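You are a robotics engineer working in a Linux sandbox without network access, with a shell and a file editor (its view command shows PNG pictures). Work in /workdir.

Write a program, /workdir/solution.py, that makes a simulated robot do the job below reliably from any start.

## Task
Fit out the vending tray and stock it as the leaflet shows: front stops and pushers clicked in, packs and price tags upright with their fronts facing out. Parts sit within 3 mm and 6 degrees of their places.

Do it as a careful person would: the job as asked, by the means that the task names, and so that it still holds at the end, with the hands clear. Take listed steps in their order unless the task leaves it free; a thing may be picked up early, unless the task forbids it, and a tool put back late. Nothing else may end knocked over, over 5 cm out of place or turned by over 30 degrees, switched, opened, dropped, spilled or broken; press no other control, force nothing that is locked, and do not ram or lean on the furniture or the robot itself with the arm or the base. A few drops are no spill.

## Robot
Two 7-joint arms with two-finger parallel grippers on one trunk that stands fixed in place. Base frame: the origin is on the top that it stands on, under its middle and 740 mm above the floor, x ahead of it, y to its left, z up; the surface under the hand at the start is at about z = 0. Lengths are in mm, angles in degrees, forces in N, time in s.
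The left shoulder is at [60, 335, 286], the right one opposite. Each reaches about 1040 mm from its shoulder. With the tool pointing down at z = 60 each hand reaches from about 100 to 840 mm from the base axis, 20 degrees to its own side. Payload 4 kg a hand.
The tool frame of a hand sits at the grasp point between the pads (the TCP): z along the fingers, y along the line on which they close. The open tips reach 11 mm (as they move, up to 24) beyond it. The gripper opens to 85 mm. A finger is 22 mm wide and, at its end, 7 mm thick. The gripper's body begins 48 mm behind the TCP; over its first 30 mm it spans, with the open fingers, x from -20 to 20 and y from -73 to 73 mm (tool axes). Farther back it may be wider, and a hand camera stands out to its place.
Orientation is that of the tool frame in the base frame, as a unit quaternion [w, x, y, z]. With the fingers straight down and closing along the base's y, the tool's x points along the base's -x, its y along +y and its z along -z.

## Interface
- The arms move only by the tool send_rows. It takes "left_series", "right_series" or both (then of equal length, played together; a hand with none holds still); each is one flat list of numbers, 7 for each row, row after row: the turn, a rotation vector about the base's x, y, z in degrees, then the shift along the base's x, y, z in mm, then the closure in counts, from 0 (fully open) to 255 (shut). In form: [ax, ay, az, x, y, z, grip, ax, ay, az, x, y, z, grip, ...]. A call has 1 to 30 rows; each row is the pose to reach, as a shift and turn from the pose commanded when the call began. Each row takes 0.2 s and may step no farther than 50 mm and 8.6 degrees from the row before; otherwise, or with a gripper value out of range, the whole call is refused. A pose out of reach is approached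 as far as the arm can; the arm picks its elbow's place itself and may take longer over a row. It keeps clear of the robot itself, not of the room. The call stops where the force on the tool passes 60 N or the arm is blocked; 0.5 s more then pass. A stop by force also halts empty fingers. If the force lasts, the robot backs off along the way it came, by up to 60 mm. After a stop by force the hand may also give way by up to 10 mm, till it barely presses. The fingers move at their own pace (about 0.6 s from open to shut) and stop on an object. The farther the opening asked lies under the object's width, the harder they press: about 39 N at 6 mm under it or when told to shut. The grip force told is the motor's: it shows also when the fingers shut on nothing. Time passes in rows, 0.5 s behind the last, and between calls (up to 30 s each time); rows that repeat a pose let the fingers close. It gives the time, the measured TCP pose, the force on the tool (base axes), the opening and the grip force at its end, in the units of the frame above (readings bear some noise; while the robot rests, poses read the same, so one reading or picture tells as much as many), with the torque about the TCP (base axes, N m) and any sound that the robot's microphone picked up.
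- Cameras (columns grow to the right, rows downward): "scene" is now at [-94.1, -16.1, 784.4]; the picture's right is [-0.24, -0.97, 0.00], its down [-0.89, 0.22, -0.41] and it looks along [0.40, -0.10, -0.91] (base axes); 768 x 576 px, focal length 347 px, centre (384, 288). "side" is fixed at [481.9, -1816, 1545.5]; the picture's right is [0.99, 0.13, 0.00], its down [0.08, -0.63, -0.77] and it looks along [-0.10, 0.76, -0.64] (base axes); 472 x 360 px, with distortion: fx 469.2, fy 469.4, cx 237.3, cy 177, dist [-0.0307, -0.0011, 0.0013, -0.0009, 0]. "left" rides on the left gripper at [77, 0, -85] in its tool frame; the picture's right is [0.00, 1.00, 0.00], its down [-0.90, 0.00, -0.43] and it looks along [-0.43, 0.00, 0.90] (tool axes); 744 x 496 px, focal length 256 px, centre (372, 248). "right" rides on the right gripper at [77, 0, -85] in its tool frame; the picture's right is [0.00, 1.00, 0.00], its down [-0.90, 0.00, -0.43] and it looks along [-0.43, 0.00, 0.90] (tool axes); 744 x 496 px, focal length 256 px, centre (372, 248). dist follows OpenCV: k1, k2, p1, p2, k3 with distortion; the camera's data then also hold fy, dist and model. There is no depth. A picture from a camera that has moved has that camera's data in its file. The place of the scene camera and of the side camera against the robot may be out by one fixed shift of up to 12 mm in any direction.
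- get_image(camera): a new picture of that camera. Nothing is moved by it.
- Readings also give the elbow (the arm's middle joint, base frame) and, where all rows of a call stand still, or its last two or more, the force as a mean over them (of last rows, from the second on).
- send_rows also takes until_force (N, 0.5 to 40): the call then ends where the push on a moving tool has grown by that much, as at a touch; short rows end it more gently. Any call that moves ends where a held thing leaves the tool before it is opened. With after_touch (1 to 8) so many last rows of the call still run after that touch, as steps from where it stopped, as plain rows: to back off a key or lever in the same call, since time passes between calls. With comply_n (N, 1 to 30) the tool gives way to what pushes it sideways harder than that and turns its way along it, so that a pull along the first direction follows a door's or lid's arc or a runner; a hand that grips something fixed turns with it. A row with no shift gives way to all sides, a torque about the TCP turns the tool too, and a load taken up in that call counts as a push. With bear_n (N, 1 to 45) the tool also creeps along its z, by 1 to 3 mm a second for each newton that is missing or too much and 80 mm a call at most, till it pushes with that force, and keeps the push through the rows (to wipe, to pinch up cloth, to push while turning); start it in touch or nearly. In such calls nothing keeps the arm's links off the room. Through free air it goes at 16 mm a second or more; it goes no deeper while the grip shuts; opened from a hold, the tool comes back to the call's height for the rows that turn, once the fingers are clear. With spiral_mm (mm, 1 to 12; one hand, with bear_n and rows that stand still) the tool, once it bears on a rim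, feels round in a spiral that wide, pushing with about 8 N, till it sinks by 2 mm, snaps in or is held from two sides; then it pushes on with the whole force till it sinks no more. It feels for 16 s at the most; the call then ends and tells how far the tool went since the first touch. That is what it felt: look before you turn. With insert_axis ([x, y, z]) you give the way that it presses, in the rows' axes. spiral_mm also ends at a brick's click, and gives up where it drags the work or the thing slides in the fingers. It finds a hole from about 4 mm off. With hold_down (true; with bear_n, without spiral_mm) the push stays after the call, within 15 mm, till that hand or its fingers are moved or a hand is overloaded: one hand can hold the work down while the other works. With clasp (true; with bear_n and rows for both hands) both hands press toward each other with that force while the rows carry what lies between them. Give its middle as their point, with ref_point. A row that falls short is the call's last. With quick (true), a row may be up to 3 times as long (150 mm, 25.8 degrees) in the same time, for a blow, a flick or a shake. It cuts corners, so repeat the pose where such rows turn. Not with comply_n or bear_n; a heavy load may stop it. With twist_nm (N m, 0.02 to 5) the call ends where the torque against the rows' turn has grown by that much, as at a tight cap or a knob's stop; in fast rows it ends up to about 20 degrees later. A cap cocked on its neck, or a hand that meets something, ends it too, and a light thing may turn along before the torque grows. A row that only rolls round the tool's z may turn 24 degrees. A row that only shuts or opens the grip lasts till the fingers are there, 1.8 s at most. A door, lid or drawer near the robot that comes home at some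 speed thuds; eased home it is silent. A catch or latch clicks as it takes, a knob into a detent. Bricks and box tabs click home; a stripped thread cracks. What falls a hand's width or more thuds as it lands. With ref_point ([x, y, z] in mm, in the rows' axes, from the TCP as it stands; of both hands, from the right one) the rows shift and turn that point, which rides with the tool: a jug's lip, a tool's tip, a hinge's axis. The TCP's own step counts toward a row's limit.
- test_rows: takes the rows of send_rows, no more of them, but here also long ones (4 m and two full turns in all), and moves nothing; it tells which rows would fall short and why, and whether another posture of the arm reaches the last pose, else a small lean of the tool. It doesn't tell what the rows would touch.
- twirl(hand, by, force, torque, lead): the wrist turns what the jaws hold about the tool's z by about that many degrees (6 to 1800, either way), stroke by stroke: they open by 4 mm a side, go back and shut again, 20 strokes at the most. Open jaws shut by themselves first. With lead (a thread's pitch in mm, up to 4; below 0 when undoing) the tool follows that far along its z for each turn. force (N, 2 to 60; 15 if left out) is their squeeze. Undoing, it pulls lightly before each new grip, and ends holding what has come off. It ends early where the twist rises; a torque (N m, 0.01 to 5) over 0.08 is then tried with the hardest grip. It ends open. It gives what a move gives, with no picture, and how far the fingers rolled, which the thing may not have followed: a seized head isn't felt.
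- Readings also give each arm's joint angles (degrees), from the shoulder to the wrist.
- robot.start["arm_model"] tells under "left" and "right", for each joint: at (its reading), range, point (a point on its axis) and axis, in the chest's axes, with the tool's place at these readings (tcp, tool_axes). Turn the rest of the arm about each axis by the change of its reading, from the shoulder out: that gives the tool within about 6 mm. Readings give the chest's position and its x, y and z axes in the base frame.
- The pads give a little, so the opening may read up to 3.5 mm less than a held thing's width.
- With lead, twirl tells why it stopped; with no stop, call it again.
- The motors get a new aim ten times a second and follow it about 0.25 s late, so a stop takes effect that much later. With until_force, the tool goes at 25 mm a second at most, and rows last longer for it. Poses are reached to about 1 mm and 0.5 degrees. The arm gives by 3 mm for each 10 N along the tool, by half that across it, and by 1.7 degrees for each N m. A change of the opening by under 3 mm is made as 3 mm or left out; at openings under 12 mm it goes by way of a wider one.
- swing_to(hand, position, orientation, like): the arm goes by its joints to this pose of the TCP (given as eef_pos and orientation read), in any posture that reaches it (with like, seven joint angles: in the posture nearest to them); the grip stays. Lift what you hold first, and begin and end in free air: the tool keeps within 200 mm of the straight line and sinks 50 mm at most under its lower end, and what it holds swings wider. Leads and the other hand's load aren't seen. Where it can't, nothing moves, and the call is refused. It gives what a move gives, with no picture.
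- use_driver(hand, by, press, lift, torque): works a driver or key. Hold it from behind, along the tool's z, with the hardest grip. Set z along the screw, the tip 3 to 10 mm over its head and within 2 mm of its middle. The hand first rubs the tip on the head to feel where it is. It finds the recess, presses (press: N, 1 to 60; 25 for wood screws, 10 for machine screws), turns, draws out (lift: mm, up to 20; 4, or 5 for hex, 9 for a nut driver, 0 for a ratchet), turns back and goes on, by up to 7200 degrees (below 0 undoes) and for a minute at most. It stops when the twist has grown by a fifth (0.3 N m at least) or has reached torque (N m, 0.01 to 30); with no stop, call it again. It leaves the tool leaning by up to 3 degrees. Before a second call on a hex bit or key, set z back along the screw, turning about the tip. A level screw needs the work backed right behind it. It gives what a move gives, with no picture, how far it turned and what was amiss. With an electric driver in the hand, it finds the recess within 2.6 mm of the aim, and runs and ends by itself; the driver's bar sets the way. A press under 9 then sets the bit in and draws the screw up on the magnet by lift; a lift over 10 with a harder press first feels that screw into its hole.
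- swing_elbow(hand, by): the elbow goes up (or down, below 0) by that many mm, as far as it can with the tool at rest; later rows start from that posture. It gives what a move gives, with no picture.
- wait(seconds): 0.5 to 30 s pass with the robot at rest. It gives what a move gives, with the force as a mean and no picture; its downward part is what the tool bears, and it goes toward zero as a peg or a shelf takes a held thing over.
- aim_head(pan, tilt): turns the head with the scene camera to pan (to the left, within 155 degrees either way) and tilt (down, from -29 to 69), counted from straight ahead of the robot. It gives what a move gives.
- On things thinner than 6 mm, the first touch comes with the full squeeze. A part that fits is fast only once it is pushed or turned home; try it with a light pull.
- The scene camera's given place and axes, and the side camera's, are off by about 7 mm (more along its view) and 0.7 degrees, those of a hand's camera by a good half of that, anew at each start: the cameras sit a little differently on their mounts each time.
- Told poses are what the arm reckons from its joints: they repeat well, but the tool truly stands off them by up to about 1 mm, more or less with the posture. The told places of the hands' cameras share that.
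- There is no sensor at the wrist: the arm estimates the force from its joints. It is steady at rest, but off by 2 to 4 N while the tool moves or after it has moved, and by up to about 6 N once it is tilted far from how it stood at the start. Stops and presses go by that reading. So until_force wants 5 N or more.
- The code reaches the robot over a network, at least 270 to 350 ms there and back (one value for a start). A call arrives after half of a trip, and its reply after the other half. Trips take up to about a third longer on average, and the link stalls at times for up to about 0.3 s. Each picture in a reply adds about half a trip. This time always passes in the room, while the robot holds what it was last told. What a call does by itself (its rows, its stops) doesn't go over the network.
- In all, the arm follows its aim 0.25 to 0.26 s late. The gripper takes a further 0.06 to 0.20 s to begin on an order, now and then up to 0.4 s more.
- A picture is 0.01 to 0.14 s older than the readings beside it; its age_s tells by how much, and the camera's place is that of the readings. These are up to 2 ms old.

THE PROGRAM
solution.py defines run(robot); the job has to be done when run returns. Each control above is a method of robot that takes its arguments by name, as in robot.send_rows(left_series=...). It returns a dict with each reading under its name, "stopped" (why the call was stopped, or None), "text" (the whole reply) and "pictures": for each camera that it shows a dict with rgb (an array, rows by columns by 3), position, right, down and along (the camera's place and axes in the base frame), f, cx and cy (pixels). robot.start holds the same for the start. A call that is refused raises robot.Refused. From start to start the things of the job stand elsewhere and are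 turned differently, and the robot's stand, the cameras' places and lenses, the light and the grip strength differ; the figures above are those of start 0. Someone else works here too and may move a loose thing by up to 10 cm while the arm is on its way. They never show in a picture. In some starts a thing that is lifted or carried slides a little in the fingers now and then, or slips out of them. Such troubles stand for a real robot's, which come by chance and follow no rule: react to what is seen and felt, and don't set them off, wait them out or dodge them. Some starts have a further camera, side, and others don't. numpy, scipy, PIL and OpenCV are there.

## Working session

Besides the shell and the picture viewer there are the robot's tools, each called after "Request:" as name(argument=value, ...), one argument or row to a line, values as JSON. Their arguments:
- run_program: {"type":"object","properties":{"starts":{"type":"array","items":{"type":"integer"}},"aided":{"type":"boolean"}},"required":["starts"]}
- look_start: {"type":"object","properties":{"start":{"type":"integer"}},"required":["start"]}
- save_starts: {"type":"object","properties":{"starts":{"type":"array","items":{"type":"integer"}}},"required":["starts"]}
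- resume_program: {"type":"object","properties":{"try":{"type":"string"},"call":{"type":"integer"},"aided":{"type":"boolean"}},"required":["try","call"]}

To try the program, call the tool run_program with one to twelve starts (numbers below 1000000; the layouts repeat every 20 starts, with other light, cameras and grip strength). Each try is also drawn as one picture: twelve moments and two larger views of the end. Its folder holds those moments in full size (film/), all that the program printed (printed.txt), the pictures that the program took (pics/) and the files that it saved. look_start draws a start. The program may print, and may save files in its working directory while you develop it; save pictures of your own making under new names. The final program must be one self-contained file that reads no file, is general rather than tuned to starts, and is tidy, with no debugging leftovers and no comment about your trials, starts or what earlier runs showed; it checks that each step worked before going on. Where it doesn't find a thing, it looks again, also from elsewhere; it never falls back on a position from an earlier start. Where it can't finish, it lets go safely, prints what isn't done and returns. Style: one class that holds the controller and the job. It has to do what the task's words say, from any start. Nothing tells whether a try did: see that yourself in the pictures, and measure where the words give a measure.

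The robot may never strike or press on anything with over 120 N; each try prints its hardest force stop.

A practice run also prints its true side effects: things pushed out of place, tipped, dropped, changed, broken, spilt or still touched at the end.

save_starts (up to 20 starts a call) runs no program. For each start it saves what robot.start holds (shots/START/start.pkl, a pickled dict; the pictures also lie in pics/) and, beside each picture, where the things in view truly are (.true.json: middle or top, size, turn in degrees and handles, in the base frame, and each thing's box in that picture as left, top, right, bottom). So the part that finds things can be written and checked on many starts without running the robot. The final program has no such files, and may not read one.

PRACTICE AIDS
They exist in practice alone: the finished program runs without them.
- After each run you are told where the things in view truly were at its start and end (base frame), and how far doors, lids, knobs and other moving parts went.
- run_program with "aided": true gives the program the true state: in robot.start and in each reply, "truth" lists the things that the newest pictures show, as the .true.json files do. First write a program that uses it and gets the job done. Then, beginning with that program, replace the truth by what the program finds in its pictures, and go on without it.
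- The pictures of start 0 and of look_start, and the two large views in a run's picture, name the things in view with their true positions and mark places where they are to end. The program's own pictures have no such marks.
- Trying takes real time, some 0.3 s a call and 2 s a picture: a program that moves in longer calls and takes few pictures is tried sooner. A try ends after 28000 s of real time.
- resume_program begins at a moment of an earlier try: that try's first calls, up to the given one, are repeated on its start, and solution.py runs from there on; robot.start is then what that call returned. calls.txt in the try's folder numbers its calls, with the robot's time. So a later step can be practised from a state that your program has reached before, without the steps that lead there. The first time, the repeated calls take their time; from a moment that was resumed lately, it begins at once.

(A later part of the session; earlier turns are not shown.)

```bash
cd /workdir && cat src/a_geom.py src/b_shapes.py
```

```text
"""Fits out the vending tray and stocks it as the leaflet shows.

Lengths are in mm and angles in degrees; a pose is a 4 x 4 matrix. A part's frame has its origin in
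the middle of its underside, x along the lanes (its front faces -x) and z up. The tray's frame lies
on the table under the middle of the three stripes.
"""
import itertools
from types import SimpleNamespace as Record

import cv2
import numpy as np
from scipy.ndimage import percentile_filter
from scipy.optimize import least_squares
from scipy.spatial import ConvexHull
from scipy.spatial.transform import Rotation

SIDE = {"left": 1, "right": -1}
OTHER = {"left": "right", "right": "left"}
X, Y, Z = np.eye(3)


# ---------------------------------------------------------------- poses

def turn(axis, degrees):
    """Pose (or stack of poses) that turns about the x, y or z axis."""
    angle = np.radians(np.asarray(degrees, float))
    i, j = {"x": (1, 2), "y": (2, 0), "z": (0, 1)}[axis]
    pose = np.tile(np.eye(4), angle.shape + (1, 1))
    pose[..., i, i] = pose[..., j, j] = np.cos(angle)
    pose[..., j, i] = np.sin(angle)
    pose[..., i, j] = -np.sin(angle)
    return pose


def shift(x=0.0, y=0.0, z=0.0):
    pose = np.eye(4)
    pose[:3, 3] = x, y, z
    return pose


def small_move(move):
    """Pose from a shift and a rotation vector."""
    pose = shift(*move[:3])
    pose[:3, :3] = cv2.Rodrigues(np.radians(np.asarray(move[3:6], float)))[0]
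    return pose


def inverse(pose):
    return np.linalg.inv(pose)


def apply(pose, points):
    return np.asarray(points, float) @ pose[:3, :3].T + pose[:3, 3]


def unit(vectors):
    return vectors / (np.linalg.norm(vectors, axis=-1, keepdims=True) + 1e-12)


def wrap(degrees):
    return (degrees + 180.0) % 360.0 - 180.0


def turn_between(a, b):
    """Rotation vector, about the base's axes, that takes pose a to pose b."""
    return Rotation.from_matrix(b[:3, :3] @ a[:3, :3].T).as_rotvec(degrees=True)


def apart(a, b):
    """Distance and angle between two poses."""
    return np.linalg.norm(a[:3, 3] - b[:3, 3]), np.linalg.norm(turn_between(a, b))


def between(a, b, share):
    pose = small_move(np.r_[0, 0, 0, share * turn_between(a, b)]) @ a
    pose[:3, 3] = a[:3, 3] + share * (b[:3, 3] - a[:3, 3])
    return pose


def raised(pose, height):
    return shift(z=height) @ pose


def pointing_down(x, y, z, yaw=0.0):
    """Tool pose with the fingers straight down; at yaw 0 the hand camera looks forward."""
    return shift(x, y, z) @ turn("z", yaw) @ turn("y", 180)


# ---------------------------------------------------------------- arm

UPPER_ARM, FOREARM, HAND_LENGTH = 421.0, 314.5, 309.5
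SWIVELS = np.array([10.0, -5.0, 25.0, -20.0, 40.0])


def euler_zyz(pose):
    return (np.degrees(np.arctan2(pose[..., 1, 2], pose[..., 0, 2])),
            np.degrees(np.arccos(np.clip(pose[..., 2, 2], -1, 1))),
            np.degrees(np.arctan2(pose[..., 2, 1], -pose[..., 2, 0])))


def arm_postures(shoulder, side, tool, swivel):
    """Joint angles, elbow and wrist for tool poses; swivel leans the elbow outward from upright."""
    wrist = tool[..., :3, 3] - HAND_LENGTH * tool[..., :3, 2]
    line = wrist - shoulder
    span = np.linalg.norm(line, axis=-1)
    at_shoulder, at_wrist = (
        np.degrees(np.arccos(np.clip((a * a + span ** 2 - b * b) / (2 * a * span), -1, 1)))
        for a, b in ((UPPER_ARM, FOREARM), (FOREARM, UPPER_ARM)))
    plane = (turn("z", np.degrees(np.arctan2(line[..., 1], line[..., 0])))
             @ turn("y", -np.degrees(np.arcsin(line[..., 2] / span))) @ turn("x", -side * swivel))
    upper = plane @ turn("y", 90 - at_shoulder)
    j1, j2, j3 = euler_zyz(upper)
    back = np.where(np.abs(j3) > 90, 180.0, 0.0)
    j1, j2, j3 = wrap(j1 + back), np.where(back > 0, -j2, j2), wrap(j3 + back)
    j5, j6, j7 = euler_zyz(np.swapaxes(plane @ turn("y", 90 + at_wrist), -1, -2) @ tool)
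    joints = np.stack(np.broadcast_arrays(
        -side * j1, j2, side * j3, at_shoulder + at_wrist, side * j5, j6, side * wrap(j7 + 180)), -1)
    elbow = shoulder + UPPER_ARM * upper[..., :3, 2]
    return joints, elbow, np.broadcast_to(wrist, elbow.shape)


def strain(joints, swivel):
    """How awkward postures are; infinite where a joint is at or near its end."""
    room = np.stack([170 - np.abs(joints[..., 0]), 115 - np.abs(joints[..., 1]),
                     2 * (141 - joints[..., 3]), joints[..., 3] - 20, 160 - np.abs(joints[..., 4]),
                     2 * (111 - joints[..., 5]), 2 * (joints[..., 5] - 12),
                     168 - np.abs(joints[..., 6])], -1)
    cost = ((swivel - 10) / 45) ** 2 + np.sum(np.clip(1 - room / 25, 0, 1) ** 2, -1)
    return np.where(room.min(-1) > 0, cost, np.inf)


# ---------------------------------------------------------------- shapes

CORNERS = np.array(list(itertools.product((-1.0, 1.0), repeat=3)))
NO_BOXES = np.zeros((0, 4, 4))


def block(x, y, z, pose=np.eye(4)):
    """A box from three (low, high) spans, as its middle pose with the half sizes in the last row."""
    spans = np.array([x, y, z], float)
    box = pose @ shift(*spans.mean(1))
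    box[3, :3] = np.abs(spans[:, 1] - spans[:, 0]) / 2
    return box


def placed(pose, boxes):
    """Boxes moved by a pose; a stack of poses gives a stack of sets."""
    pose = np.asarray(pose)[..., None, :, :]
    moved = np.broadcast_to(boxes, np.broadcast_shapes(pose.shape, boxes.shape)).copy()
    moved[..., :3, :] = pose[..., :3, :3] @ boxes[..., :3, :]
    moved[..., :3, 3] += pose[..., :3, 3]
    return moved


def grown(boxes, margin):
    boxes = boxes.copy()
    boxes[..., 3, :3] += margin
    return boxes


def corners(boxes):
    local = CORNERS * boxes[..., None, 3, :3]
    return local @ np.swapaxes(boxes[..., :3, :3], -1, -2) + boxes[..., None, :3, 3]


def box_distance(points, boxes):
    """Distance of each point to each box; negative inside."""
    local = np.einsum("...mi,mij->...mj", points[..., None, :] - boxes[:, :3, 3], boxes[:, :3, :3])
    out = np.abs(local) - boxes[:, 3, :3]
    return np.linalg.norm(np.maximum(out, 0), axis=-1) + np.minimum(out.max(-1), 0)


def clearance(moving, fixed, enough=30.0):
    """Least gap, by separating axes, from each of a stack of box sets to a fixed set of boxes."""
    sets = moving.reshape(-1, *moving.shape[-3:])
    gaps = np.full(len(sets), enough)
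    rough = box_distance(sets[..., :3, 3], fixed) - np.linalg.norm(sets[..., 3, :3], axis=-1)[..., None]
    which, i, j = np.nonzero(rough < enough)
    if len(which):
        a, b = sets[which, i], fixed[j]
        axes_a, axes_b = np.swapaxes(a[:, :3, :3], 1, 2), np.swapaxes(b[:, :3, :3], 1, 2)
        across = np.cross(axes_a[:, :, None], axes_b[:, None]).reshape(-1, 9, 3)
        axes = np.concatenate([axes_a, axes_b, unit(across)], 1)
        gap = (np.abs(axes @ (a[:, :3, 3:] - b[:, :3, 3:]))
               - np.abs(axes @ a[:, :3, :3]) @ a[:, 3, :3, None]
               - np.abs(axes @ b[:, :3, :3]) @ b[:, 3, :3, None])[..., 0]
        gap[np.linalg.norm(axes, axis=-1) < 0.5] = -np.inf
        np.minimum.at(gaps, which, gap.max(1))
    return gaps.reshape(moving.shape[:-3])


def box_hits(origin, rays, boxes):
    """Distance along each ray to the first box that it meets."""
    middles = boxes[:, :3, 3] - origin
    miss = np.sum(middles ** 2, 1) - np.maximum(rays @ middles.T, 0) ** 2
    depth = np.full(len(rays), np.inf)
    for box in boxes[np.any(miss < np.sum(boxes[:, 3, :3] ** 2, 1), 0)]:
        start, way = (origin - box[:3, 3]) @ box[:3, :3], box[:3, :3].T @ rays.T + 1e-12
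        a, b = (-box[3, :3] - start)[:, None] / way, (box[3, :3] - start)[:, None] / way
        near, far = np.minimum(a, b).max(0), np.maximum(a, b).min(0)
        depth = np.where((near < far) & (near > 0), np.minimum(near, depth), depth)
    return depth


def solid(points):
    """Convex piece: its planes, and its faces as rings of corners."""
    points = np.asarray(points, float)
    planes = np.unique(ConvexHull(points).equations.round(6) + 0.0, axis=0)
    faces = []
    for plane in planes:
        face = points[np.abs(points @ plane[:3] + plane[3]) < 1e-3]
        spokes = face - face.mean(0)
        faces.append(face[np.argsort(np.arctan2(np.cross(spokes[0], spokes) @ plane[:3],
                                                spokes @ spokes[0]))])
    return Record(points=points, planes=planes, faces=faces)


def prism(outline, half_width):
    return solid([(x, y, z) for x, z in outline for y in (-half_width, half_width)])


def slab(x, half_width, z):
    return prism([(x[0], z[0]), (x[1], z[0]), (x[1], z[1]), (x[0], z[1])], half_width)


def inside(pieces, points):
    return np.any([np.all(points @ p.planes[:, :3].T + p.planes[:, 3] < 0, -1) for p in pieces], 0)


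def piece_hits(origin, rays, pieces):
    """Distance along each ray to the first piece that it meets, and the normal of the face met."""
    depth, normal = np.full(len(rays), np.inf), np.zeros((len(rays), 3))
    for piece in pieces:
        slope = piece.planes[:, :3] @ rays.T + 1e-12
        reach = -(piece.planes[:, :3] @ origin + piece.planes[:, 3])[:, None] / slope
        entries = np.where(slope < 0, reach, -np.inf)
        near = entries.max(0)
        first = (near < np.where(slope > 0, reach, np.inf).min(0)) & (near < depth) & (near > 0)
        depth[first], normal[first] = near[first], piece.planes[entries[:, first].argmax(0), :3]
    return depth, normal


def edge_samples(pieces, spacing):
    """Points along the real edges of a union of convex pieces, with their directions."""
    found = {}
    ring = np.radians(np.arange(11.0, 360.0, 22.5))[:, None]
    for face in (face for piece in pieces for face in piece.faces):
        for a, b in zip(face, np.roll(face, 1, 0)):
            count = max(3, int(np.linalg.norm(b - a) / spacing))
            along = unit(b - a)
            u = unit(np.cross(along, Z if abs(along[2]) < 0.9 else X))
            around = 0.2 * (np.cos(ring) * u + np.sin(ring) * np.cross(along, u))
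            for point in a + (b - a) * ((np.arange(count) + 1.0) / (count + 1))[:, None]:
                if inside(pieces, point + around).sum() not in (8, 16):
                    found[tuple(point.round(1))] = np.r_[point, along]
    return np.array(list(found.values()))


def resting_poses(pieces):
    """The poses in which a shape rests on a level top, upright first."""
    points = np.vstack([piece.points for piece in pieces])
    centre = np.average([piece.points.mean(0) for piece in pieces], 0,
                        [ConvexHull(piece.points).volume for piece in pieces])
    hull, poses = solid(points[ConvexHull(points).vertices]), []
    for plane in sorted(hull.planes, key=lambda plane: plane[2]):
        height = -(centre @ plane[:3] + plane[3])
        if np.all(hull.planes[:, :3] @ (centre + height * plane[:3]) + hull.planes[:, 3] < 1e-3):
            pose = np.eye(4)
            pose[:3, :3] = Rotation.align_vectors([-Z], [plane[:3]])[0].as_matrix()
            spread = apply(pose, points)
            low, high = spread.min(0), spread.max(0)
            poses.append(shift(*-(low + high)[:2] / 2, -low[2]) @ pose)
    return poses


def shape(name, pieces, holes=(), spacing=3.0, plate=False):
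    """A kind of part. `alike` are the poses that leave its form unchanged."""
    points = np.vstack([piece.points for piece in pieces])
    low, high = points.min(0), points.max(0)
    middle = (low + high) / 2
    edges = [edge_samples(pieces, spacing)]
    for x, y, z in holes:
        ring = np.radians(np.arange(0.0, 360.0, 36.0))
        c, s = np.cos(ring), np.sin(ring)
        edges.append(np.c_[x + 3 * c, y + 3 * s, z + 0 * c, -s, c, 0 * c])
    flips = [shift(*middle) @ flip @ shift(*-middle)
             for flip in (np.eye(4), turn("z", 180), turn("x", 180), turn("y", 180))]
    alike = [flip for flip in flips if np.linalg.norm(
        apply(flip, points)[:, None] - points, axis=-1).min(1).max() < 1e-3]
    rests = []
    for pose in resting_poses(pieces):
        tall = apply(pose, points)[:, 2].max()
        known = any(np.allclose((pose @ flip)[2, :3], rest[2, :3], atol=1e-3)
                    for flip in alike for rest in rests)
        if not known and not (plate and rests and tall > 10):
            rests.append(pose)
    boxes = np.array([block(*np.c_[p.points.min(0), p.points.max(0)]) for p in pieces])
    return Record(name=name, pieces=pieces, points=points, size=high - low, middle=middle,
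                  edges=np.vstack(edges), alike=alike, rests=rests, boxes=boxes)


DIVIDER = shape("divider", [prism([(-81.5, 0), (81.5, 0), (81.5, 28), (69.5, 40), (-69.5, 40),
                                   (-81.5, 28)], 2)], spacing=4.0, plate=True)
STOP = shape("front stop", [slab((-7, 7), 25, (0, 6)), slab((4, 7), 25, (6, 30))],
             [(-1.5, y, z) for y in (-13, 13) for z in (0, 6)])
PUSHER = shape("pusher", [slab((-12.5, 12.5), 20, (0, 6)), slab((-12.5, -8.5), 20, (6, 50)),
                          prism([(-8.5, 6), (10.5, 6), (-8.5, 30)], 2)],
               [(4.5, y, z) for y in (-13, 13) for z in (0, 6)])
TAG = shape("price tag", [slab((-2, 2), 21, (0, 32))], plate=True)
SMALL_PACK = shape("small pack", [slab((-12.5, 12.5), 25, (0, 74))], spacing=4.0)
LARGE_PACK = shape("large pack", [slab((-25, 25), 34, (0, 105))], spacing=5.0)


def tip_reach(gap):
    """How far the finger tips reach beyond the TCP at this opening."""
    return np.interp(gap, (12, 25, 40, 50, 60, 70, 85), (24.1, 23.7, 22.6, 21.1, 19.1, 16.4, 11.0))


def limb(a, b, half):
    """Box between two points."""
    pose = shift(*a)
    pose[:3, :3] = Rotation.align_vectors([np.subtract(b, a)], [Z])[0].as_matrix()
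    return block((-half, half), (-half, half), (0, np.linalg.norm(np.subtract(b, a))), pose)


def link(a, b, half_x, half_thick):
    """Box between two (y, z) points of the tool frame."""
    along = np.subtract(b, a)
    pose = shift(0, *a) @ turn("x", np.degrees(np.arctan2(along[1], along[0])))
    return block((-half_x, half_x), (-4, np.hypot(*along) + 4), (-half_thick, half_thick), pose)


def gripper_boxes(gap):
    """The hand in the tool frame: the two pads first, the camera and the wrist last."""
    y, z = gap / 2, tip_reach(gap)
    knuckle = np.interp(gap, (0, 50, 85), (56, 61, 62)), np.interp(gap, (0, 50, 85), (-64, -75, -87))
    finger = np.array([block((-11, 11), (y, y + 7), (z - 38, z)),
                       block((-8, 8), (y + 7, y + 11), (z - 38, z - 6)),
                       block((-14, 14), (y + 1, y + 17), (z - 50, z - 30)),
                       block((-14, 14), (y + 10, y + 31), (z - 57, z - 42)),
                       link((y + 8, z - 45), (13, -77), 20, 6),
                       link((y + 26, z - 51), knuckle, 14, 6)])
    fingers = np.stack([finger, placed(turn("z", 180), finger)], 1).reshape(-1, 4, 4)
    return np.concatenate([fingers, [
        block((-20, 20), (-25, 25), (-80, -62)), block((-20, 20), (-66, 66), (-95, -72)),
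        block((-38, 38), (-40, 40), (-145, -80)), block((38, 100), (-22, 22), (-125, -80)),
        block((-46, 85), (-47, 47), (-200, -142)), block((-48, 48), (-48, 48), (-360, -200))]])


# ---------------------------------------------------------------- the tray and what is fixed round it

PLATE = 12.0
LANES = {"purple": 70.0, "red": 0.0, "teal": -70.0}
TRAY_BOXES = np.array([
    block((-113, 84), (-154, 154), (0, 4)), block((-107, 79), (-138, 138), (0, PLATE)),
    block((-94, -80.3), (-138, 138), (0, 26)), block((64, 78), (-138, 138), (0, 26))]
    + [block((-105.4, -95.4), (y - 24, y + 24), (0, 26)) for y in LANES.values()]
    + [block((x - 2.5, x + 2.5), (y + side - 2.5, y + side + 2.5), (0, 20))
       for x in (-73.2, 10.2) for y in LANES.values() for side in (-13, 13)])
RACK, HOLDER = shift(63.6, 260), shift(128.6)
BENCH_BOXES = np.array(
    [block((-58, 58), (-67, 67), (0, 4), RACK), block((-10.5, 10.5), (-114, 114), (0, 4), HOLDER)]
    + [block((x - 5, x + 5), (-67, 67), (0, 17), RACK) for x in (-53, 53)]
    + [block((-5.5, 5.5), (y - 24, y + 24), (0, 14), HOLDER) for y in (-75, 0, 75)])
LEAFLET_BOXES = np.array([block((-6, 8), (-215, 215), (0, 302), turn("y", 30)),
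                          block((-8, 6), (-215, 215), (0, 302), shift(297) @ turn("y", -30))])

SHOULDERS = {hand: np.array([60.0, 335.0 * side, 286.0]) for hand, side in SIDE.items()}
TABLE = block((-400, 900), (-900, 900), (-200, 0))
BODY_BOXES = np.array(
    [block((-48, 48), (-48, 48), (0, 90)), block((-50, 72), (-28, 28), (70, 170)),
     limb((0, 0, 150), (-140, 0, 800), 25)]
    + [block((-46, 46), (-46, 46), (0, 330), shift(*shoulder[:2])) for shoulder in SHOULDERS.values()])

# What is printed on fronts, backs and sides: kind, middle from the top, half width and half height.
PACK_FRONTS = {
    "purple": [("text", 0.87, 0.9, 0.08), ("oval", 0.38, 0.6, 0.2), ("oval", 0.70, 0.93, 0.125)],
    "teal": [("text", 0.32, 0.7, 0.04), ("text", 0.88, 0.9, 0.05), ("panel", 0.145, 0.9, 0.115),
             ("oval", 0.585, 0.62, 0.21)],
    "red": [("text", 0.89, 0.9, 0.06), ("oval", 0.39, 0.61, 0.2), ("panel", 0.705, 0.92, 0.105)]}
PACK_BACK = [("text", 0.13, 0.6, 0.05), ("text", 0.59, 0.7, 0.04), ("panel", 0.37, 0.8, 0.16),
             ("panel", 0.78, 0.6, 0.12)]
PACK_SIDES = [("panel", 0.375, 2, 0.125)]
TAG_FRONT = [("text", 0.12, 0.9, 0.12), ("panel", 0.42, 0.88, 0.2)]
```

```bash
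cd /workdir && cat src/c_vision.py
```

```text
# ---------------------------------------------------------------- pictures

HUES = {"orange": (19, 8, 0.40, 2), "red": (358, 9, 0.36, 2), "purple": (267, 20, 0.28, 2),
        "teal": (187, 11, 0.38, 2), "blue": (200, 25, 0.10, 0.47)}  # hue, width, saturation span


def ramp(value, low, high):
    return np.clip((value - low) / (high - low), 0, 1)


def camera_pose(picture):
    pose = shift(*picture["position"])
    axes = np.array([picture["right"], picture["down"], picture["along"]], float).T
    pose[:3, :3] = Rotation.from_matrix(axes).as_matrix()
    return pose


def make_view(picture):
    """A picture with its colour cast taken out, and its camera."""
    rgb = cv2.GaussianBlur(np.asarray(picture["rgb"], np.float32), (0, 0), 0.7) + 2
    light = rgb.mean(2)
    usable = (light > 0.6 * np.percentile(light, 70)) & (rgb.max(2) < 252)
    tints = (rgb / light[..., None])[usable][::7]
    cast = np.median(tints, 0)
    cast = np.median(tints[np.abs(tints - cast).max(1) < 0.06], 0)
    gain = 1 / (cast * np.median(light[usable]))
    rgb = (rgb * gain).astype(np.float32)
    told = camera_pose(picture)
    return Record(rgb=rgb, light=rgb.mean(2), ceiling=257 * gain.mean(), told=told, camera=told, focal=float(picture["f"]),
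                  centre=np.array([picture["cx"], picture["cy"]]) - 0.5, maps={},
                  blind=np.zeros(light.shape, bool), screens=np.zeros((0, 4, 4)))


def project(view, points):
    local = (np.asarray(points, float) - view.camera[:3, 3]) @ view.camera[:3, :3]
    return local[..., :2] / np.maximum(local[..., 2:], 1.0) * view.focal + view.centre


def back_project(view, pixels, height):
    """Where the rays of these pixels meet the level plane at this height."""
    pixels = np.asarray(pixels, float)
    rays = np.concatenate([(pixels - view.centre) / view.focal, np.ones(pixels.shape[:-1] + (1,))], -1)
    rays = rays @ view.camera[:3, :3].T
    return view.camera[:3, 3] + rays * (height - view.camera[2, 3]) / np.minimum(rays[..., 2:], -1e-3)


def in_frame(view, pixels, margin=4):
    return np.all((pixels > margin) & (pixels < np.array(view.light.shape[::-1]) - 1 - margin), -1)


def read(image, pixels):
    """Values of an image at a table of (column, row) places."""
    if not pixels.size:
        return np.zeros(pixels.shape[:2] + image.shape[2:])
    return cv2.remap(image, pixels.astype(np.float32), None, cv2.INTER_LINEAR, borderMode=cv2.BORDER_REPLICATE)


def fill(image, outline, value=1):
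    points = np.round(np.clip(outline, -2e4, 2e4) * 8).astype(np.int32)
    cv2.fillConvexPoly(image, cv2.convexHull(points), value, shift=3)


def box_mask(view, boxes):
    """The pixels that these boxes cover."""
    mask = np.zeros(view.light.shape, np.uint8)
    for points in corners(boxes):
        depth = (points - view.camera[:3, 3]) @ view.camera[:3, 2] - 15
        front, behind = depth > 0, depth <= 0
        if front.any():
            share = (depth[front, None] / (depth[front, None] - depth[behind]))[..., None]
            cuts = points[front, None] + share * (points[behind] - points[front, None])
            fill(mask, project(view, np.vstack([points[front], cuts.reshape(-1, 3)])))
    return mask > 0


def level_grid(centre, half, step, height):
    """Points of a level square; rows run along x and columns along y."""
    line = np.arange(-int(half / step), int(half / step) + 1) * step
    x, y = np.meshgrid(centre[0] + line, centre[1] + line, indexing="ij")
    return np.stack([x, y, np.full_like(x, height)], -1)


def rectify(view, image, grid):
    pixels = project(view, grid).astype(np.float32)
    return cv2.remap(image, pixels[..., 0], pixels[..., 1], cv2.INTER_LINEAR)


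def strongest_edge(strength, offsets, width):
    """Place and strength of the best edge in each profile, the near ones preferred."""
    peak = np.zeros_like(strength, bool)
    peak[:, 1:-1] = (strength[:, 1:-1] >= strength[:, :-2]) & (strength[:, 1:-1] > strength[:, 2:])
    worth = np.sqrt(np.maximum(strength, 0)) * peak * np.exp(-0.5 * (offsets / width) ** 2)
    k = np.clip(worth.argmax(1), 1, len(offsets) - 2)
    rows = np.arange(len(k))
    a, b, c = strength[rows, k - 1], strength[rows, k], strength[rows, k + 1]
    fine = np.clip(0.5 * (a - c) / np.minimum(a - 2 * b + c, -1e-9), -0.5, 0.5)
    return offsets[k] + fine * (offsets[1] - offsets[0]), b * peak[rows, k]


def image_normals(view, points, tangents):
    pixels = project(view, points)
    along = unit(project(view, points + 0.5 * tangents) - pixels)
    return pixels, np.stack([-along[:, 1], along[:, 0]], -1), along


def profiles(image, pixels, normals, along, reach):
    """Image values across each edge point, smoothed along the edge."""
    offsets = np.arange(-reach - 1.0, reach + 1.01, 0.5)
    places = pixels[:, None] + offsets[:, None] * normals[:, None]
    return offsets, sum(read(image, places + k * along[:, None]) for k in (-1.2, 0, 1.2)) / 3


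def unseen(view, points, pixels, normals, boxes, margin=2.0):
    """Which edge points lie out of the picture, or behind or just beside one of the boxes."""
    origin = view.camera[:3, 3]
    depth = np.linalg.norm(points - origin, axis=1)
    beside = normals @ view.camera[:3, :2].T * (margin * depth / view.focal)[:, None]
    hidden = ~in_frame(view, pixels)
    for side in (-1, 1):
        hidden |= box_hits(origin, unit(points + side * beside - origin), boxes) < depth - 2.5
    return hidden


# ---------------------------------------------------------------- finding the tray

def borders(x, y, z, counts):
    """Points round a dark level rectangle, each with the direction from dark to bright."""
    along_x, along_y = (np.linspace(*span, count + 2)[1:-1] for span, count in zip((x, y), counts))
    return ([(u, y[k], z, 0, 2 * k - 1, 0) for k in (0, 1) for u in along_x]
            + [(x[k], v, z, 2 * k - 1, 0, 0) for k in (0, 1) for v in along_y])


STRIPES = np.array([row for y in LANES.values() for row in borders((-58, 58), (y - 3, y + 3), PLATE, (20, 4))])
FRAME = np.array(borders((-112.5, 83.5), (-154, 154), 3, (20, 30)))


def match_tray(view, centre, reach, yaws, step):
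    """Best match of the tray's pattern of dark and bright round a place: (score, pose)."""
    grid = level_grid(centre, reach + 190, step, PLATE)
    light = rectify(view, np.minimum(view.light, 1.3) * ~view.blind, grid)
    seen = rectify(view, (~view.blind).astype(np.float32), grid)
    light += (1 - seen) * 0.8
    cells, best = level_grid((0, 0), 190, step, 0), (-1.0, None)
    for yaw in yaws:
        x, y = np.moveaxis(apply(turn("z", -yaw), cells), -1, 0)[:2]
        frame = (np.abs(x + 14) < 98) & (np.abs(y) < 154)
        plate = (np.abs(x + 8) < 72) & (np.abs(y) < 138)
        stripes = (np.abs(x) < 58) & (np.abs(np.abs(np.abs(y) - 35) - 35) < 3)
        pattern = (1.0 - (frame & ~plate) - 2.0 * stripes).astype(np.float32)
        score = cv2.matchTemplate(light, pattern, cv2.TM_CCOEFF_NORMED)
        _, top, _, (column, row) = cv2.minMaxLoc(score)
        if top > best[0]:
            place = grid[row + len(cells) // 2, column + len(cells) // 2]
            best = top, shift(*place[:2]) @ turn("z", yaw)
    return best


def line_edges(view, lines, pose, reach, boxes):
    """Where this view shows these border points: the points, their pixels and image normals."""
    points, outward = apply(pose, lines[:, :3]), lines[:, 3:] @ pose[:3, :3].T
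    pixels, normals, along = image_normals(view, points, np.cross(outward, Z))
    normals *= np.sign(np.sum((project(view, points + outward) - pixels) * normals, 1))[:, None]
    offsets, values = profiles(view.light, pixels, normals, along, reach)
    offset, strength = strongest_edge(np.gradient(values, axis=1), offsets, reach)
    good = (strength > 0.03) & ~unseen(view, points, pixels, normals, np.concatenate([view.screens, boxes]), 4.0)
    return lines[good, :3], (pixels + offset[:, None] * normals)[good], normals[good]


def misfit(view, pose, edges):
    points, pixels, normals = edges[:3]
    return np.sum((project(view, apply(pose, points)) - pixels) * normals, 1)


def fit_lines(view, lines, pose, spread, boxes=NO_BOXES, reaches=(4, 2)):
    """A pose by the borders in one view, the borders seen, and how many of them fit."""
    move, edges = np.zeros(6), None
    for reach in reaches:
        edges = line_edges(view, lines, pose @ small_move(move), reach, boxes)
        move = least_squares(lambda m: np.r_[misfit(view, pose @ small_move(m), edges), m / spread],
                             move, loss="soft_l1", f_scale=0.5).x
    pose = pose @ small_move(move)
    return pose, edges, int(np.sum(np.abs(misfit(view, pose, edges)) < 0.7))


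def calibrate(sightings, tray):
    """Solves for the tray's place and each camera's true place on its mount."""
    hands = sorted({view.hand for view, _ in sightings})

    def unpack(x):
        mounts = {hand: small_move(x[3 + 6 * k:9 + 6 * k]) for k, hand in enumerate(hands)}
        return tray @ shift(x[0], x[1]) @ turn("z", x[2]), mounts, x[3 + 6 * len(hands):].reshape(-1, 6)

    def errors(x):
        pose, mounts, slack = unpack(x)
        parts = [(slack / [0.4, 0.4, 0.4, 0.05, 0.05, 0.08]).ravel(),
                 x[3:3 + 6 * len(hands)] / np.tile([8, 8, 8, 1, 1, 1], len(hands))]
        for (view, edges), own in zip(sightings, slack):
            camera = view.told @ mounts[view.hand] @ small_move(own)
            parts.append(misfit(Record(camera=camera, focal=view.focal, centre=view.centre), pose, edges))
        return np.concatenate(parts)

    x = least_squares(errors, np.zeros(3 + 6 * (len(hands) + len(sightings)))).x
    return unpack(least_squares(errors, x, loss="soft_l1").x)[:2]
```

```bash
cd /workdir && cat src/d_parts.py
```

```text
# ---------------------------------------------------------------- finding the parts

ON_TOP = np.array([20, 20, 0.3, 0.2, 0.2, 20])
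LEANING = np.array([20, 20, 3, 8, 2, 20])
SURE, LIKELY = 0.66, 0.52


def colour_map(view, colour):
    """How much each pixel has this colour, from 0 to 1; white means brighter than what lies round."""
    if colour not in view.maps:
        hue, saturation, _ = np.moveaxis(cv2.cvtColor(view.rgb, cv2.COLOR_RGB2HSV), -1, 0)
        if colour == "white":
            coarse = np.where(view.blind | (saturation > 0.3), 0.9, np.maximum(view.light, 0.9))[::12, ::12]
            span = int(np.clip(5500 / view.camera[2, 3], 9, 33))
            level = cv2.GaussianBlur(percentile_filter(coarse, 60, span).astype(np.float32), (0, 0), 2)
            level = cv2.resize(level, view.light.shape[::-1])
            step = np.clip(0.9 * (view.ceiling - level), 0.04, 0.32 * level)
            value = ramp((view.light - level) / step, 0.3, 1.0) * ramp(saturation, 0.32, 0.22)
        else:
            middle, width, least, most = HUES[colour]
            value = (ramp(np.abs(wrap(hue - middle)), 1.3 * width, 0.8 * width)
                     * ramp(saturation, least - 0.05, least + 0.05) * ramp(saturation, most + 0.05, most - 0.05)
                     * ramp(view.light, 0.08, 0.16))
        view.maps[colour] = value.astype(np.float32)
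    return view.maps[colour]


def outlines(part, pose):
    """Convex corner sets that cover the part, and those that show its colour."""
    whole = [apply(pose, piece.points) for piece in part.shape.pieces]
    if part.colour != "white":
        return whole, whole
    return whole, [apply(pose, face) for piece in part.shape.pieces
                   for face, plane in zip(piece.faces, piece.planes) if plane[:3] @ pose[2, :3] > 0.8]


def painted(size, outlines_2d):
    image = np.zeros(size, np.uint8)
    for outline in outlines_2d:
        fill(image, outline)
    return image


def part_mask(view, part):
    return painted(view.light.shape, [project(view, p) for p in outlines(part, part.pose)[0]])


def part_boxes(parts):
    return np.concatenate([NO_BOXES] + [placed(part.pose, part.shape.boxes) for part in parts])


def part_edges(view, part, pose, reach, boxes):
    """The part's edges that this view should show: points, pixels found, normals, and how clear."""
    local, pieces = part.shape.edges[:, :3], part.shape.pieces
    origin = apply(inverse(pose), view.camera[:3, 3])
    depth = np.linalg.norm(local - origin, axis=1)
    points, tangents = apply(pose, local), part.shape.edges[:, 3:] @ pose[:3, :3].T
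    pixels, normals, along = image_normals(view, points, tangents)
    beside = normals @ view.camera[:3, :2].T @ pose[:3, :3] * (0.7 * depth / view.focal)[:, None]
    rays = unit(np.concatenate([local - beside, local + beside, local]) - origin)
    far, faces = (np.array(np.split(values, 3)) for values in piece_hits(origin, rays, pieces))
    ups = np.where(np.isfinite(far[:2]), faces[:2] @ pose[2, :3], -2.0)
    keep = far[2] > depth - 0.7
    if part.colour == "white":
        keep &= ups.max(0) > 0.6
    keep[keep] = ~unseen(view, points[keep], pixels[keep], normals[keep], np.concatenate([view.screens, boxes]))
    normals = normals * np.where(ups[0] < ups[1], -1, 1)[:, None]
    broadside = np.linalg.norm(np.cross(tangents, unit(points - view.camera[:3, 3])), axis=1)[keep]
    pixels, normals, along, ups = pixels[keep], normals[keep], along[keep], ups[:, keep, None]
    offsets, rgb = profiles(view.rgb, pixels, normals, along, reach + 2)
    slope = np.gradient(np.sqrt(rgb), axis=1)
    light = slope.mean(2)
    if part.colour == "white":
        strength = np.where((ups.max(0) > 0.8) & (ups.min(0) < 0.6), -light, np.abs(light))
    else:
        share = profiles(colour_map(view, part.colour), pixels, normals, along, reach + 2)[1]
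        inner, outer = np.roll(share, 3, 1), np.roll(share, -3, 1)
        tint = np.linalg.norm(slope - light[..., None], axis=2)
        crease = np.abs(np.gradient(np.sqrt(np.ptp(rgb, axis=2)), axis=1)) * ramp(np.minimum(inner, outer), 0, 0.5)
        strength = np.where(ups.min(0) < -1, np.hypot(light, 2 * tint) * ramp(inner - outer, 0, 0.4),
                            crease if part.prints else np.abs(light) * ramp(np.maximum(inner, outer), 0.2, 0.6))
    offset, strength = strongest_edge(strength[:, 4:-4], offsets[4:-4], reach)
    worth = broadside * np.where((ups.min(0)[:, 0] < -1) | (ups.max(0)[:, 0] > 0.8), 1.0, 0.5)
    return local[keep], pixels + offset[:, None] * normals, normals, ramp(strength, 0.005, 0.016), worth


def fit_part(views, part, pose, spread, frame, boxes, reaches):
    """Fits the part's edges; spread says how far each of six moves may go, in the axes of frame.

    Each view may be a little off against the others. Gives the pose, the pose as each view has it,
    and the share of the edges that were met.
    """
    rest = inverse(frame) @ pose
    slack = [0.004 * np.linalg.norm(view.camera[:3, 3] - pose[:3, 3]) * (len(views) > 1) + 1e-3 for view in views]
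    stiffness = 4 / np.r_[spread, np.repeat(slack, 2)] ** 2
    move = np.zeros(len(stiffness))

    def poses(m):
        common = frame @ small_move(m) @ rest
        return [shift(*view.camera[:3, :2] @ own) @ common for view, own in zip(views, m[6:].reshape(-1, 2))]

    def errors(m):
        return np.concatenate([misfit(*entry) for entry in zip(views, poses(m), found)])

    for reach in reaches:
        found = [part_edges(view, part, own, reach, boxes) for view, own in zip(views, poses(move))]
        clear, worth = (np.concatenate([edges[k] for edges in found]) for k in (3, 4))
        error = errors(move)
        slopes = np.stack([errors(move + step) - error for step in 0.01 * np.eye(len(move))], 1) / 0.01
        for _ in range(4):
            weighed = slopes.T * clear * worth / (1 + (error / (0.3 * reach)) ** 2)
            step = np.linalg.solve(weighed @ slopes + np.diag(stiffness), weighed @ error + stiffness * move)
            move, error = move - step, error - slopes @ step
    met = np.sum(worth * clear * np.exp(-0.5 * (error / 0.8) ** 2)) / (worth.sum() + 4)
    return frame @ small_move(move) @ rest, poses(move), met


def heading(pose, shape):
    """Direction of the longest side that does not stand up."""
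    axis = pose[:2, np.argmax(shape.size * np.linalg.norm(pose[:2, :3], axis=0))]
    return np.degrees(np.arctan2(axis[1], axis[0]))


def printed(part, points, normals):
    """For surface points of a part: 0 in its own colour, 1 on a printed panel, 0.5 on lettering."""
    found = np.zeros(len(points))
    across, down = np.abs(2 * points[:, 1] / part.shape.size[1]), 1 - points[:, 2] / part.shape.size[2]
    faces = normals[:, 0] < -0.9, normals[:, 0] > 0.9, np.abs(normals[:, 1]) > 0.9
    for face, panels in zip(faces, part.prints):
        for kind, middle, wide, high in panels:
            u, v = across / wide, np.abs(down - middle) / high
            found[face & ((np.hypot(u, v) if kind == "oval" else np.maximum(u, v)) < 1)] = 1 - 0.5 * (kind == "text")
    return found


def support(view, part, pose, others, boxes):
    """How well the colour fills the part's outline and ends there, for each way round it may be."""
    nothing = Record(scores=np.zeros(len(part.shape.alike)), share=0.0, pixels=0)
    whole, lit = ([project(view, p) for p in sets] for sets in outlines(part, pose))
    low = np.floor(np.vstack(whole).min(0)).astype(int) - 7
    size = np.ceil(np.vstack(whole).max(0)).astype(int) + 8 - low
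    if size.max() > 1200 or not lit:
        return nothing
    body, inner = (painted(size[::-1], [p - low for p in sets]) for sets in (whole, lit))
    rim = cv2.dilate(body, np.ones((11, 11), np.uint8)) > cv2.dilate(body, np.ones((3, 3), np.uint8))
    rows, columns = np.nonzero(rim | (inner > 0))
    some = np.linspace(0, len(rows) - 1, min(len(rows), 2500)).astype(int)
    pixels, within = np.c_[columns, rows][some] + low, inner[rows, columns][some] > 0
    seen = in_frame(view, pixels, 0)
    pixels[~seen] = 0
    origin = view.camera[:3, 3]
    rays = unit(np.c_[(pixels - view.centre) / view.focal, np.ones(len(pixels))] @ view.camera[:3, :3].T)
    start = apply(inverse(pose), origin)
    depth, normals = piece_hits(start, rays @ pose[:3, :3], part.shape.pieces)
    met = np.isfinite(depth)
    depth[~met] = np.linalg.norm(start - part.shape.middle)
    seen &= box_hits(origin, rays, np.concatenate([grown(view.screens, 1), boxes])) > depth - 2
    for other in others:
        if np.linalg.norm(other.pose[:2, 3] - pose[:2, 3]) < 220:
            limit = np.where(within | (other.colour != part.colour), depth, np.inf)
            seen &= ~(piece_hits(apply(inverse(other.pose), origin), rays @ other.pose[:3, :3],
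                                 other.shape.pieces)[0] < limit)
    values, own = colour_map(view, part.colour)[pixels[:, 1], pixels[:, 0]], seen & within & met
    if own.sum() < 12:
        return nothing
    spill = values[seen & ~within].sum() / max(1, (seen & ~within).sum())
    points = start + depth[own, None] * (rays[own] @ pose[:3, :3])
    prints = np.array([printed(part, apply(flip, points), normals[own] @ flip[:3, :3].T) for flip in part.shape.alike])
    scores = np.where(prints == 0.5, 0.75, np.abs(values[own] - prints)).mean(1)
    return Record(scores=scores - spill, share=own.sum() / (within & met).sum(),
                  pixels=own.sum() * len(rows) / len(some))


def resting(part, pose, boxes):
    """The nearest pose in which the part rests level on the table or on a low top."""
    middle = apply(pose, part.shape.middle)
    tops = boxes[:, 2, 3] + boxes[:, 3, 2]
    under = (tops <= PLATE) & (box_distance(middle * (1, 1, 0) + Z, boxes) < 0)
    ups = [(rest @ flip)[2, :3] for rest in part.shape.rests for flip in part.shape.alike]
    up = max(ups, key=lambda up: up @ pose[2, :3])
    lean = Rotation.align_vectors([Z], [pose[:3, :3] @ up])[0].as_rotvec(degrees=True)
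    level = shift(*middle) @ small_move(np.r_[0, 0, 0, lean]) @ shift(*-middle) @ pose
    return raised(level, tops[under].max(initial=0) - apply(level, part.shape.points)[:, 2].min())


def rate(views, part, pose, spread, others, boxes, reaches, frame=None):
    """The part fitted from this pose on: its pose, merit, and lead over the other ways round."""
    if frame is None:
        frame = shift(*pose[:2, 3]) @ turn("z", heading(pose, part.shape))
    pose, own, edges = fit_part(views, part, pose, spread, frame,
                                np.concatenate([boxes, part_boxes(others)]), reaches)
    seen = [support(view, part, there, others, boxes) for view, there in zip(views, own)]
    weights = np.array([np.sqrt(one.pixels) * one.share for one in seen]) + 1e-9
    scores, share = np.average([one.scores for one in seen], 0, weights), max(one.share for one in seen)
    return Record(pose=pose @ part.shape.alike[np.argmax(scores)], share=share,
                  merit=(scores.max() + edges) / 2 * ramp(share, -0.1, 0.25),
                  lead=np.diff(np.sort(np.r_[-1, scores]))[-1] * weights.sum(), parts=(scores.max(), edges))


def best_views(views, part, pose, most=3):
    """The nearest of the views that have the place in sight."""
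    points = apply(pose, (part.shape.points + part.shape.middle) / 2)

    def in_sight(view):
        lines = points - view.camera[:3, 3]
        free = box_hits(view.camera[:3, 3], unit(lines), view.screens) > np.linalg.norm(lines, axis=1)
        return np.mean(free & in_frame(view, project(view, points), 0)) > 0.4

    return sorted(filter(in_sight, views), key=lambda view: np.linalg.norm(view.camera[:3, 3] - pose[:3, 3]))[:most]


def judge(views, part, poses, others, boxes):
    """The best fit from any of these poses: level unless the pictures clearly show a lean."""
    views = best_views(views, part, poses[0]) or views[:1]
    best = max((rate(views, part, resting(part, pose, boxes), ON_TOP, others, boxes, (6, 3, 1.5))
                for pose in poses), key=lambda trial: trial.merit)
    if best.merit < 0.3:
        return best
    leaning = rate(views, part, best.pose, LEANING, others, boxes, (5, 4, 2.5, 1.5))
    leaning.merit -= 0.04
    return max(best, leaning, key=lambda trial: trial.merit)


def matches(view, part, image, seed, turns):
    """Resting poses whose outlines match the colour round a place on the table, with their scores."""
    shape, eye, found = part.shape, view.camera[:3, 3], []
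    step = 1.5 if shape.size.max() < 60 else 2.0
    for rest in shape.rests:
        height = apply(rest, shape.middle)[2] * (2 if part.colour == "white" else 1)
        scale = (eye[2] - height) / eye[2]
        trials = shift(*eye[:2] + (seed - eye[:2]) * scale) @ turn("z", turns) @ rest
        shadows = [[[(eye[:2] + (p[:, :2] - eye[:2]) * eye[2] / (eye[2] - p[:, 2:]) - seed)[:, ::-1] / step
                     for p in sets] for sets in outlines(part, pose)] for pose in trials]
        half = min(int(max(np.abs(np.vstack(whole)).max() for whole, _ in shadows)) + 5, 150)
        slack = int((0.2 * shape.size.max() + 8) / step)
        patch = rectify(view, image, level_grid(seed, (half + slack + 0.5) * step, step, 0))
        for pose, sets in zip(trials, shadows):
            body, inner = (painted((2 * half + 1,) * 2, [p + half for p in s]) for s in sets)
            rim = cv2.dilate(body, np.ones((7, 7), np.uint8)) - body
            pattern = (inner / (inner.sum() + 1) - 0.8 * rim / (rim.sum() + 1)).astype(np.float32)
            over_seed = np.pad(cv2.dilate(inner, np.ones((7, 7), np.uint8)), slack)[
                half:half + 2 * slack + 1, half:half + 2 * slack + 1][::-1, ::-1]
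            _, score, _, (column, row) = cv2.minMaxLoc(cv2.matchTemplate(patch, pattern, cv2.TM_CCORR) * over_seed)
            found.append((score, shift(*(np.array([row, column]) - slack) * step * scale) @ pose))
    return found


def guesses(view, part, boxes):
    """Places where this view may show a part of this kind: (score, pose), best first."""
    key = part.shape.name, part.colour
    if key in view.maps:
        return view.maps[key]
    image = colour_map(view, part.colour) * ~(view.blind | box_mask(view, boxes[boxes[:, 2, 3] > 60]))
    if part.prints:
        image = cv2.morphologyEx(image, cv2.MORPH_CLOSE, np.ones((9, 9), np.uint8))
    grid = level_grid(back_project(view, view.centre - (0, 100), 0), min(view.camera[2, 3] + 60, 750), 3.0, 0)
    flat = (rectify(view, image, grid) * on_table(grid)).astype(np.float32)
    long = part.shape.size.max() > 150
    mass = cv2.GaussianBlur(flat, (0, 0), 1.5 if long else 3.0) - cv2.GaussianBlur(flat, (0, 0), 15)
    slope = sum(k * s for k, s in zip((1, 1j), np.gradient(cv2.GaussianBlur(flat, (0, 0), 1.0)))) ** 2
    found = []
    for _ in range(40 if long else 8):
        _, most, _, (column, row) = cv2.minMaxLoc(mass)
        if most < 0.12:
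            break
        turns, spent = np.arange(0.0, 180.0 if len(part.shape.alike) > 1 else 360.0, 12), ((12, 12), 0.0)
        if long:
            across = np.angle(slope[max(row - 9, 0):row + 10, max(column - 9, 0):column + 10].sum(), True) / 2
            turns, spent = across + np.array([87.5, 90, 92.5, 270]), ((18, 5), -float(across))
        cv2.ellipse(mass, (column, row), *spent, 0, 360, 0, -1)
        found += sorted(matches(view, part, image, grid[row, column, :2], turns), key=lambda entry: -entry[0])[:30]
    kept = view.maps[key] = []
    for score, pose in sorted(found, key=lambda entry: -entry[0]):
        if score > 0.25 and not any(
                gap < 12 and angle < 30
                for gap, angle in (difference(part.shape, pose, other) for _, other in kept)):
            kept.append((score, pose))
    return kept


def difference(shape, a, b):
    """Distance and angle between two poses of a shape, whatever its symmetry."""
    cosine = max(np.sum(a[:3, :3] * (b @ flip)[:3, :3]) - 1 for flip in shape.alike) / 2
    return np.linalg.norm(apply(a - b, shape.middle)), np.degrees(np.arccos(np.clip(cosine, -1, 1)))


def sought(views, part, others, boxes, hints=(), tries=8):
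    """Searches the views for a part of this kind that the other parts do not account for."""
    taken = np.concatenate([grown(part_boxes(others), 3), grown(boxes[boxes[:, 2, 3] > 60], 5)])
    twins = grown(part_boxes([other for other in others if other.colour == part.colour]), 4)
    left = [(9.0, apply(pose, part.shape.middle), pose) for pose in hints]
    for view in views:
        for score, pose in guesses(view, part, boxes):
            middle = apply(pose, part.shape.middle)
            sight = middle + (0, 0, (middle[2] - 2) * (part.colour == "white")) - view.camera[:3, 3]
            if np.isinf(box_hits(view.camera[:3, 3], unit(sight[None]), twins)):
                left.append((score - np.linalg.norm(sight) / 2500, middle, pose))
    left = [(middle, pose) for _, middle, pose in sorted(left, key=lambda entry: -entry[0])
            if box_distance(middle, taken).min(initial=1) > 0]
    best, tries = Record(merit=0.0), tries + len(hints)
    while left and tries and best.merit < SURE:
        near = [np.linalg.norm(middle - left[0][0]) < 15 for middle, _ in left]
        poses = []
        for (_, pose), close in zip(left, near):
            if close and len(poses) < 6 and all(difference(part.shape, pose, p)[1] > 15 for p in poses):
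                poses.append(pose)
        left, tries = [entry for entry, close in zip(left, near) if not close], tries - 1
        found = judge(views, part, poses, others, boxes)
        if found.merit > best.merit and clearance(placed(found.pose, grown(part.shape.boxes, -1.9)),
                                                  part_boxes(others)) > -1:
            best = found
    return best


def on_table(points):
    return (np.abs(points[..., 0] - 225) < 425) & (np.abs(points[..., 1]) < 620)


def find_leaflet(view, bench):
    """Best match of the leaflet's three rows of three drawings: (score, pose of its foot)."""
    step, best = 4.0, (-1.0, None)
    u, w = np.meshgrid(np.arange(-300.0, 301.0, step), np.arange(0.0, 298.0, step))
    column, row = np.abs((u + 66.5) % 133 - 66.5), np.abs((w - 6.5) % 87 - 43.5)
    drawn = 0.6 * ((column < 45) & (row < 25) & (w < 265)) + 0.4 * ((column < 52) & (row < 33) & (w < 90) & (u < 66))
    pattern = cv2.GaussianBlur(np.where(np.abs(u) < 210, 1 - drawn, 0.65).astype(np.float32), (0, 0), 1.5)
    u, w = np.meshgrid(np.arange(-500.0, 501.0, step), w[:, 0])
    light = cv2.GaussianBlur(view.light, (0, 0), 1.2)
    for x, yaw in itertools.product(np.arange(130.0, 330.0, 6.0), np.arange(-20.0, 21.0, 2.0)):
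        foot = bench @ shift(x) @ turn("z", yaw)
        plane = rectify(view, light, apply(foot @ turn("y", 30), np.stack([0 * u, u, w], -1)))
        _, score, _, (place, _) = cv2.minMaxLoc(cv2.matchTemplate(plane, pattern, cv2.TM_CCOEFF_NORMED))
        if score > best[0]:
            best = score, foot @ shift(y=u[0, place] + 300)
    return best
```

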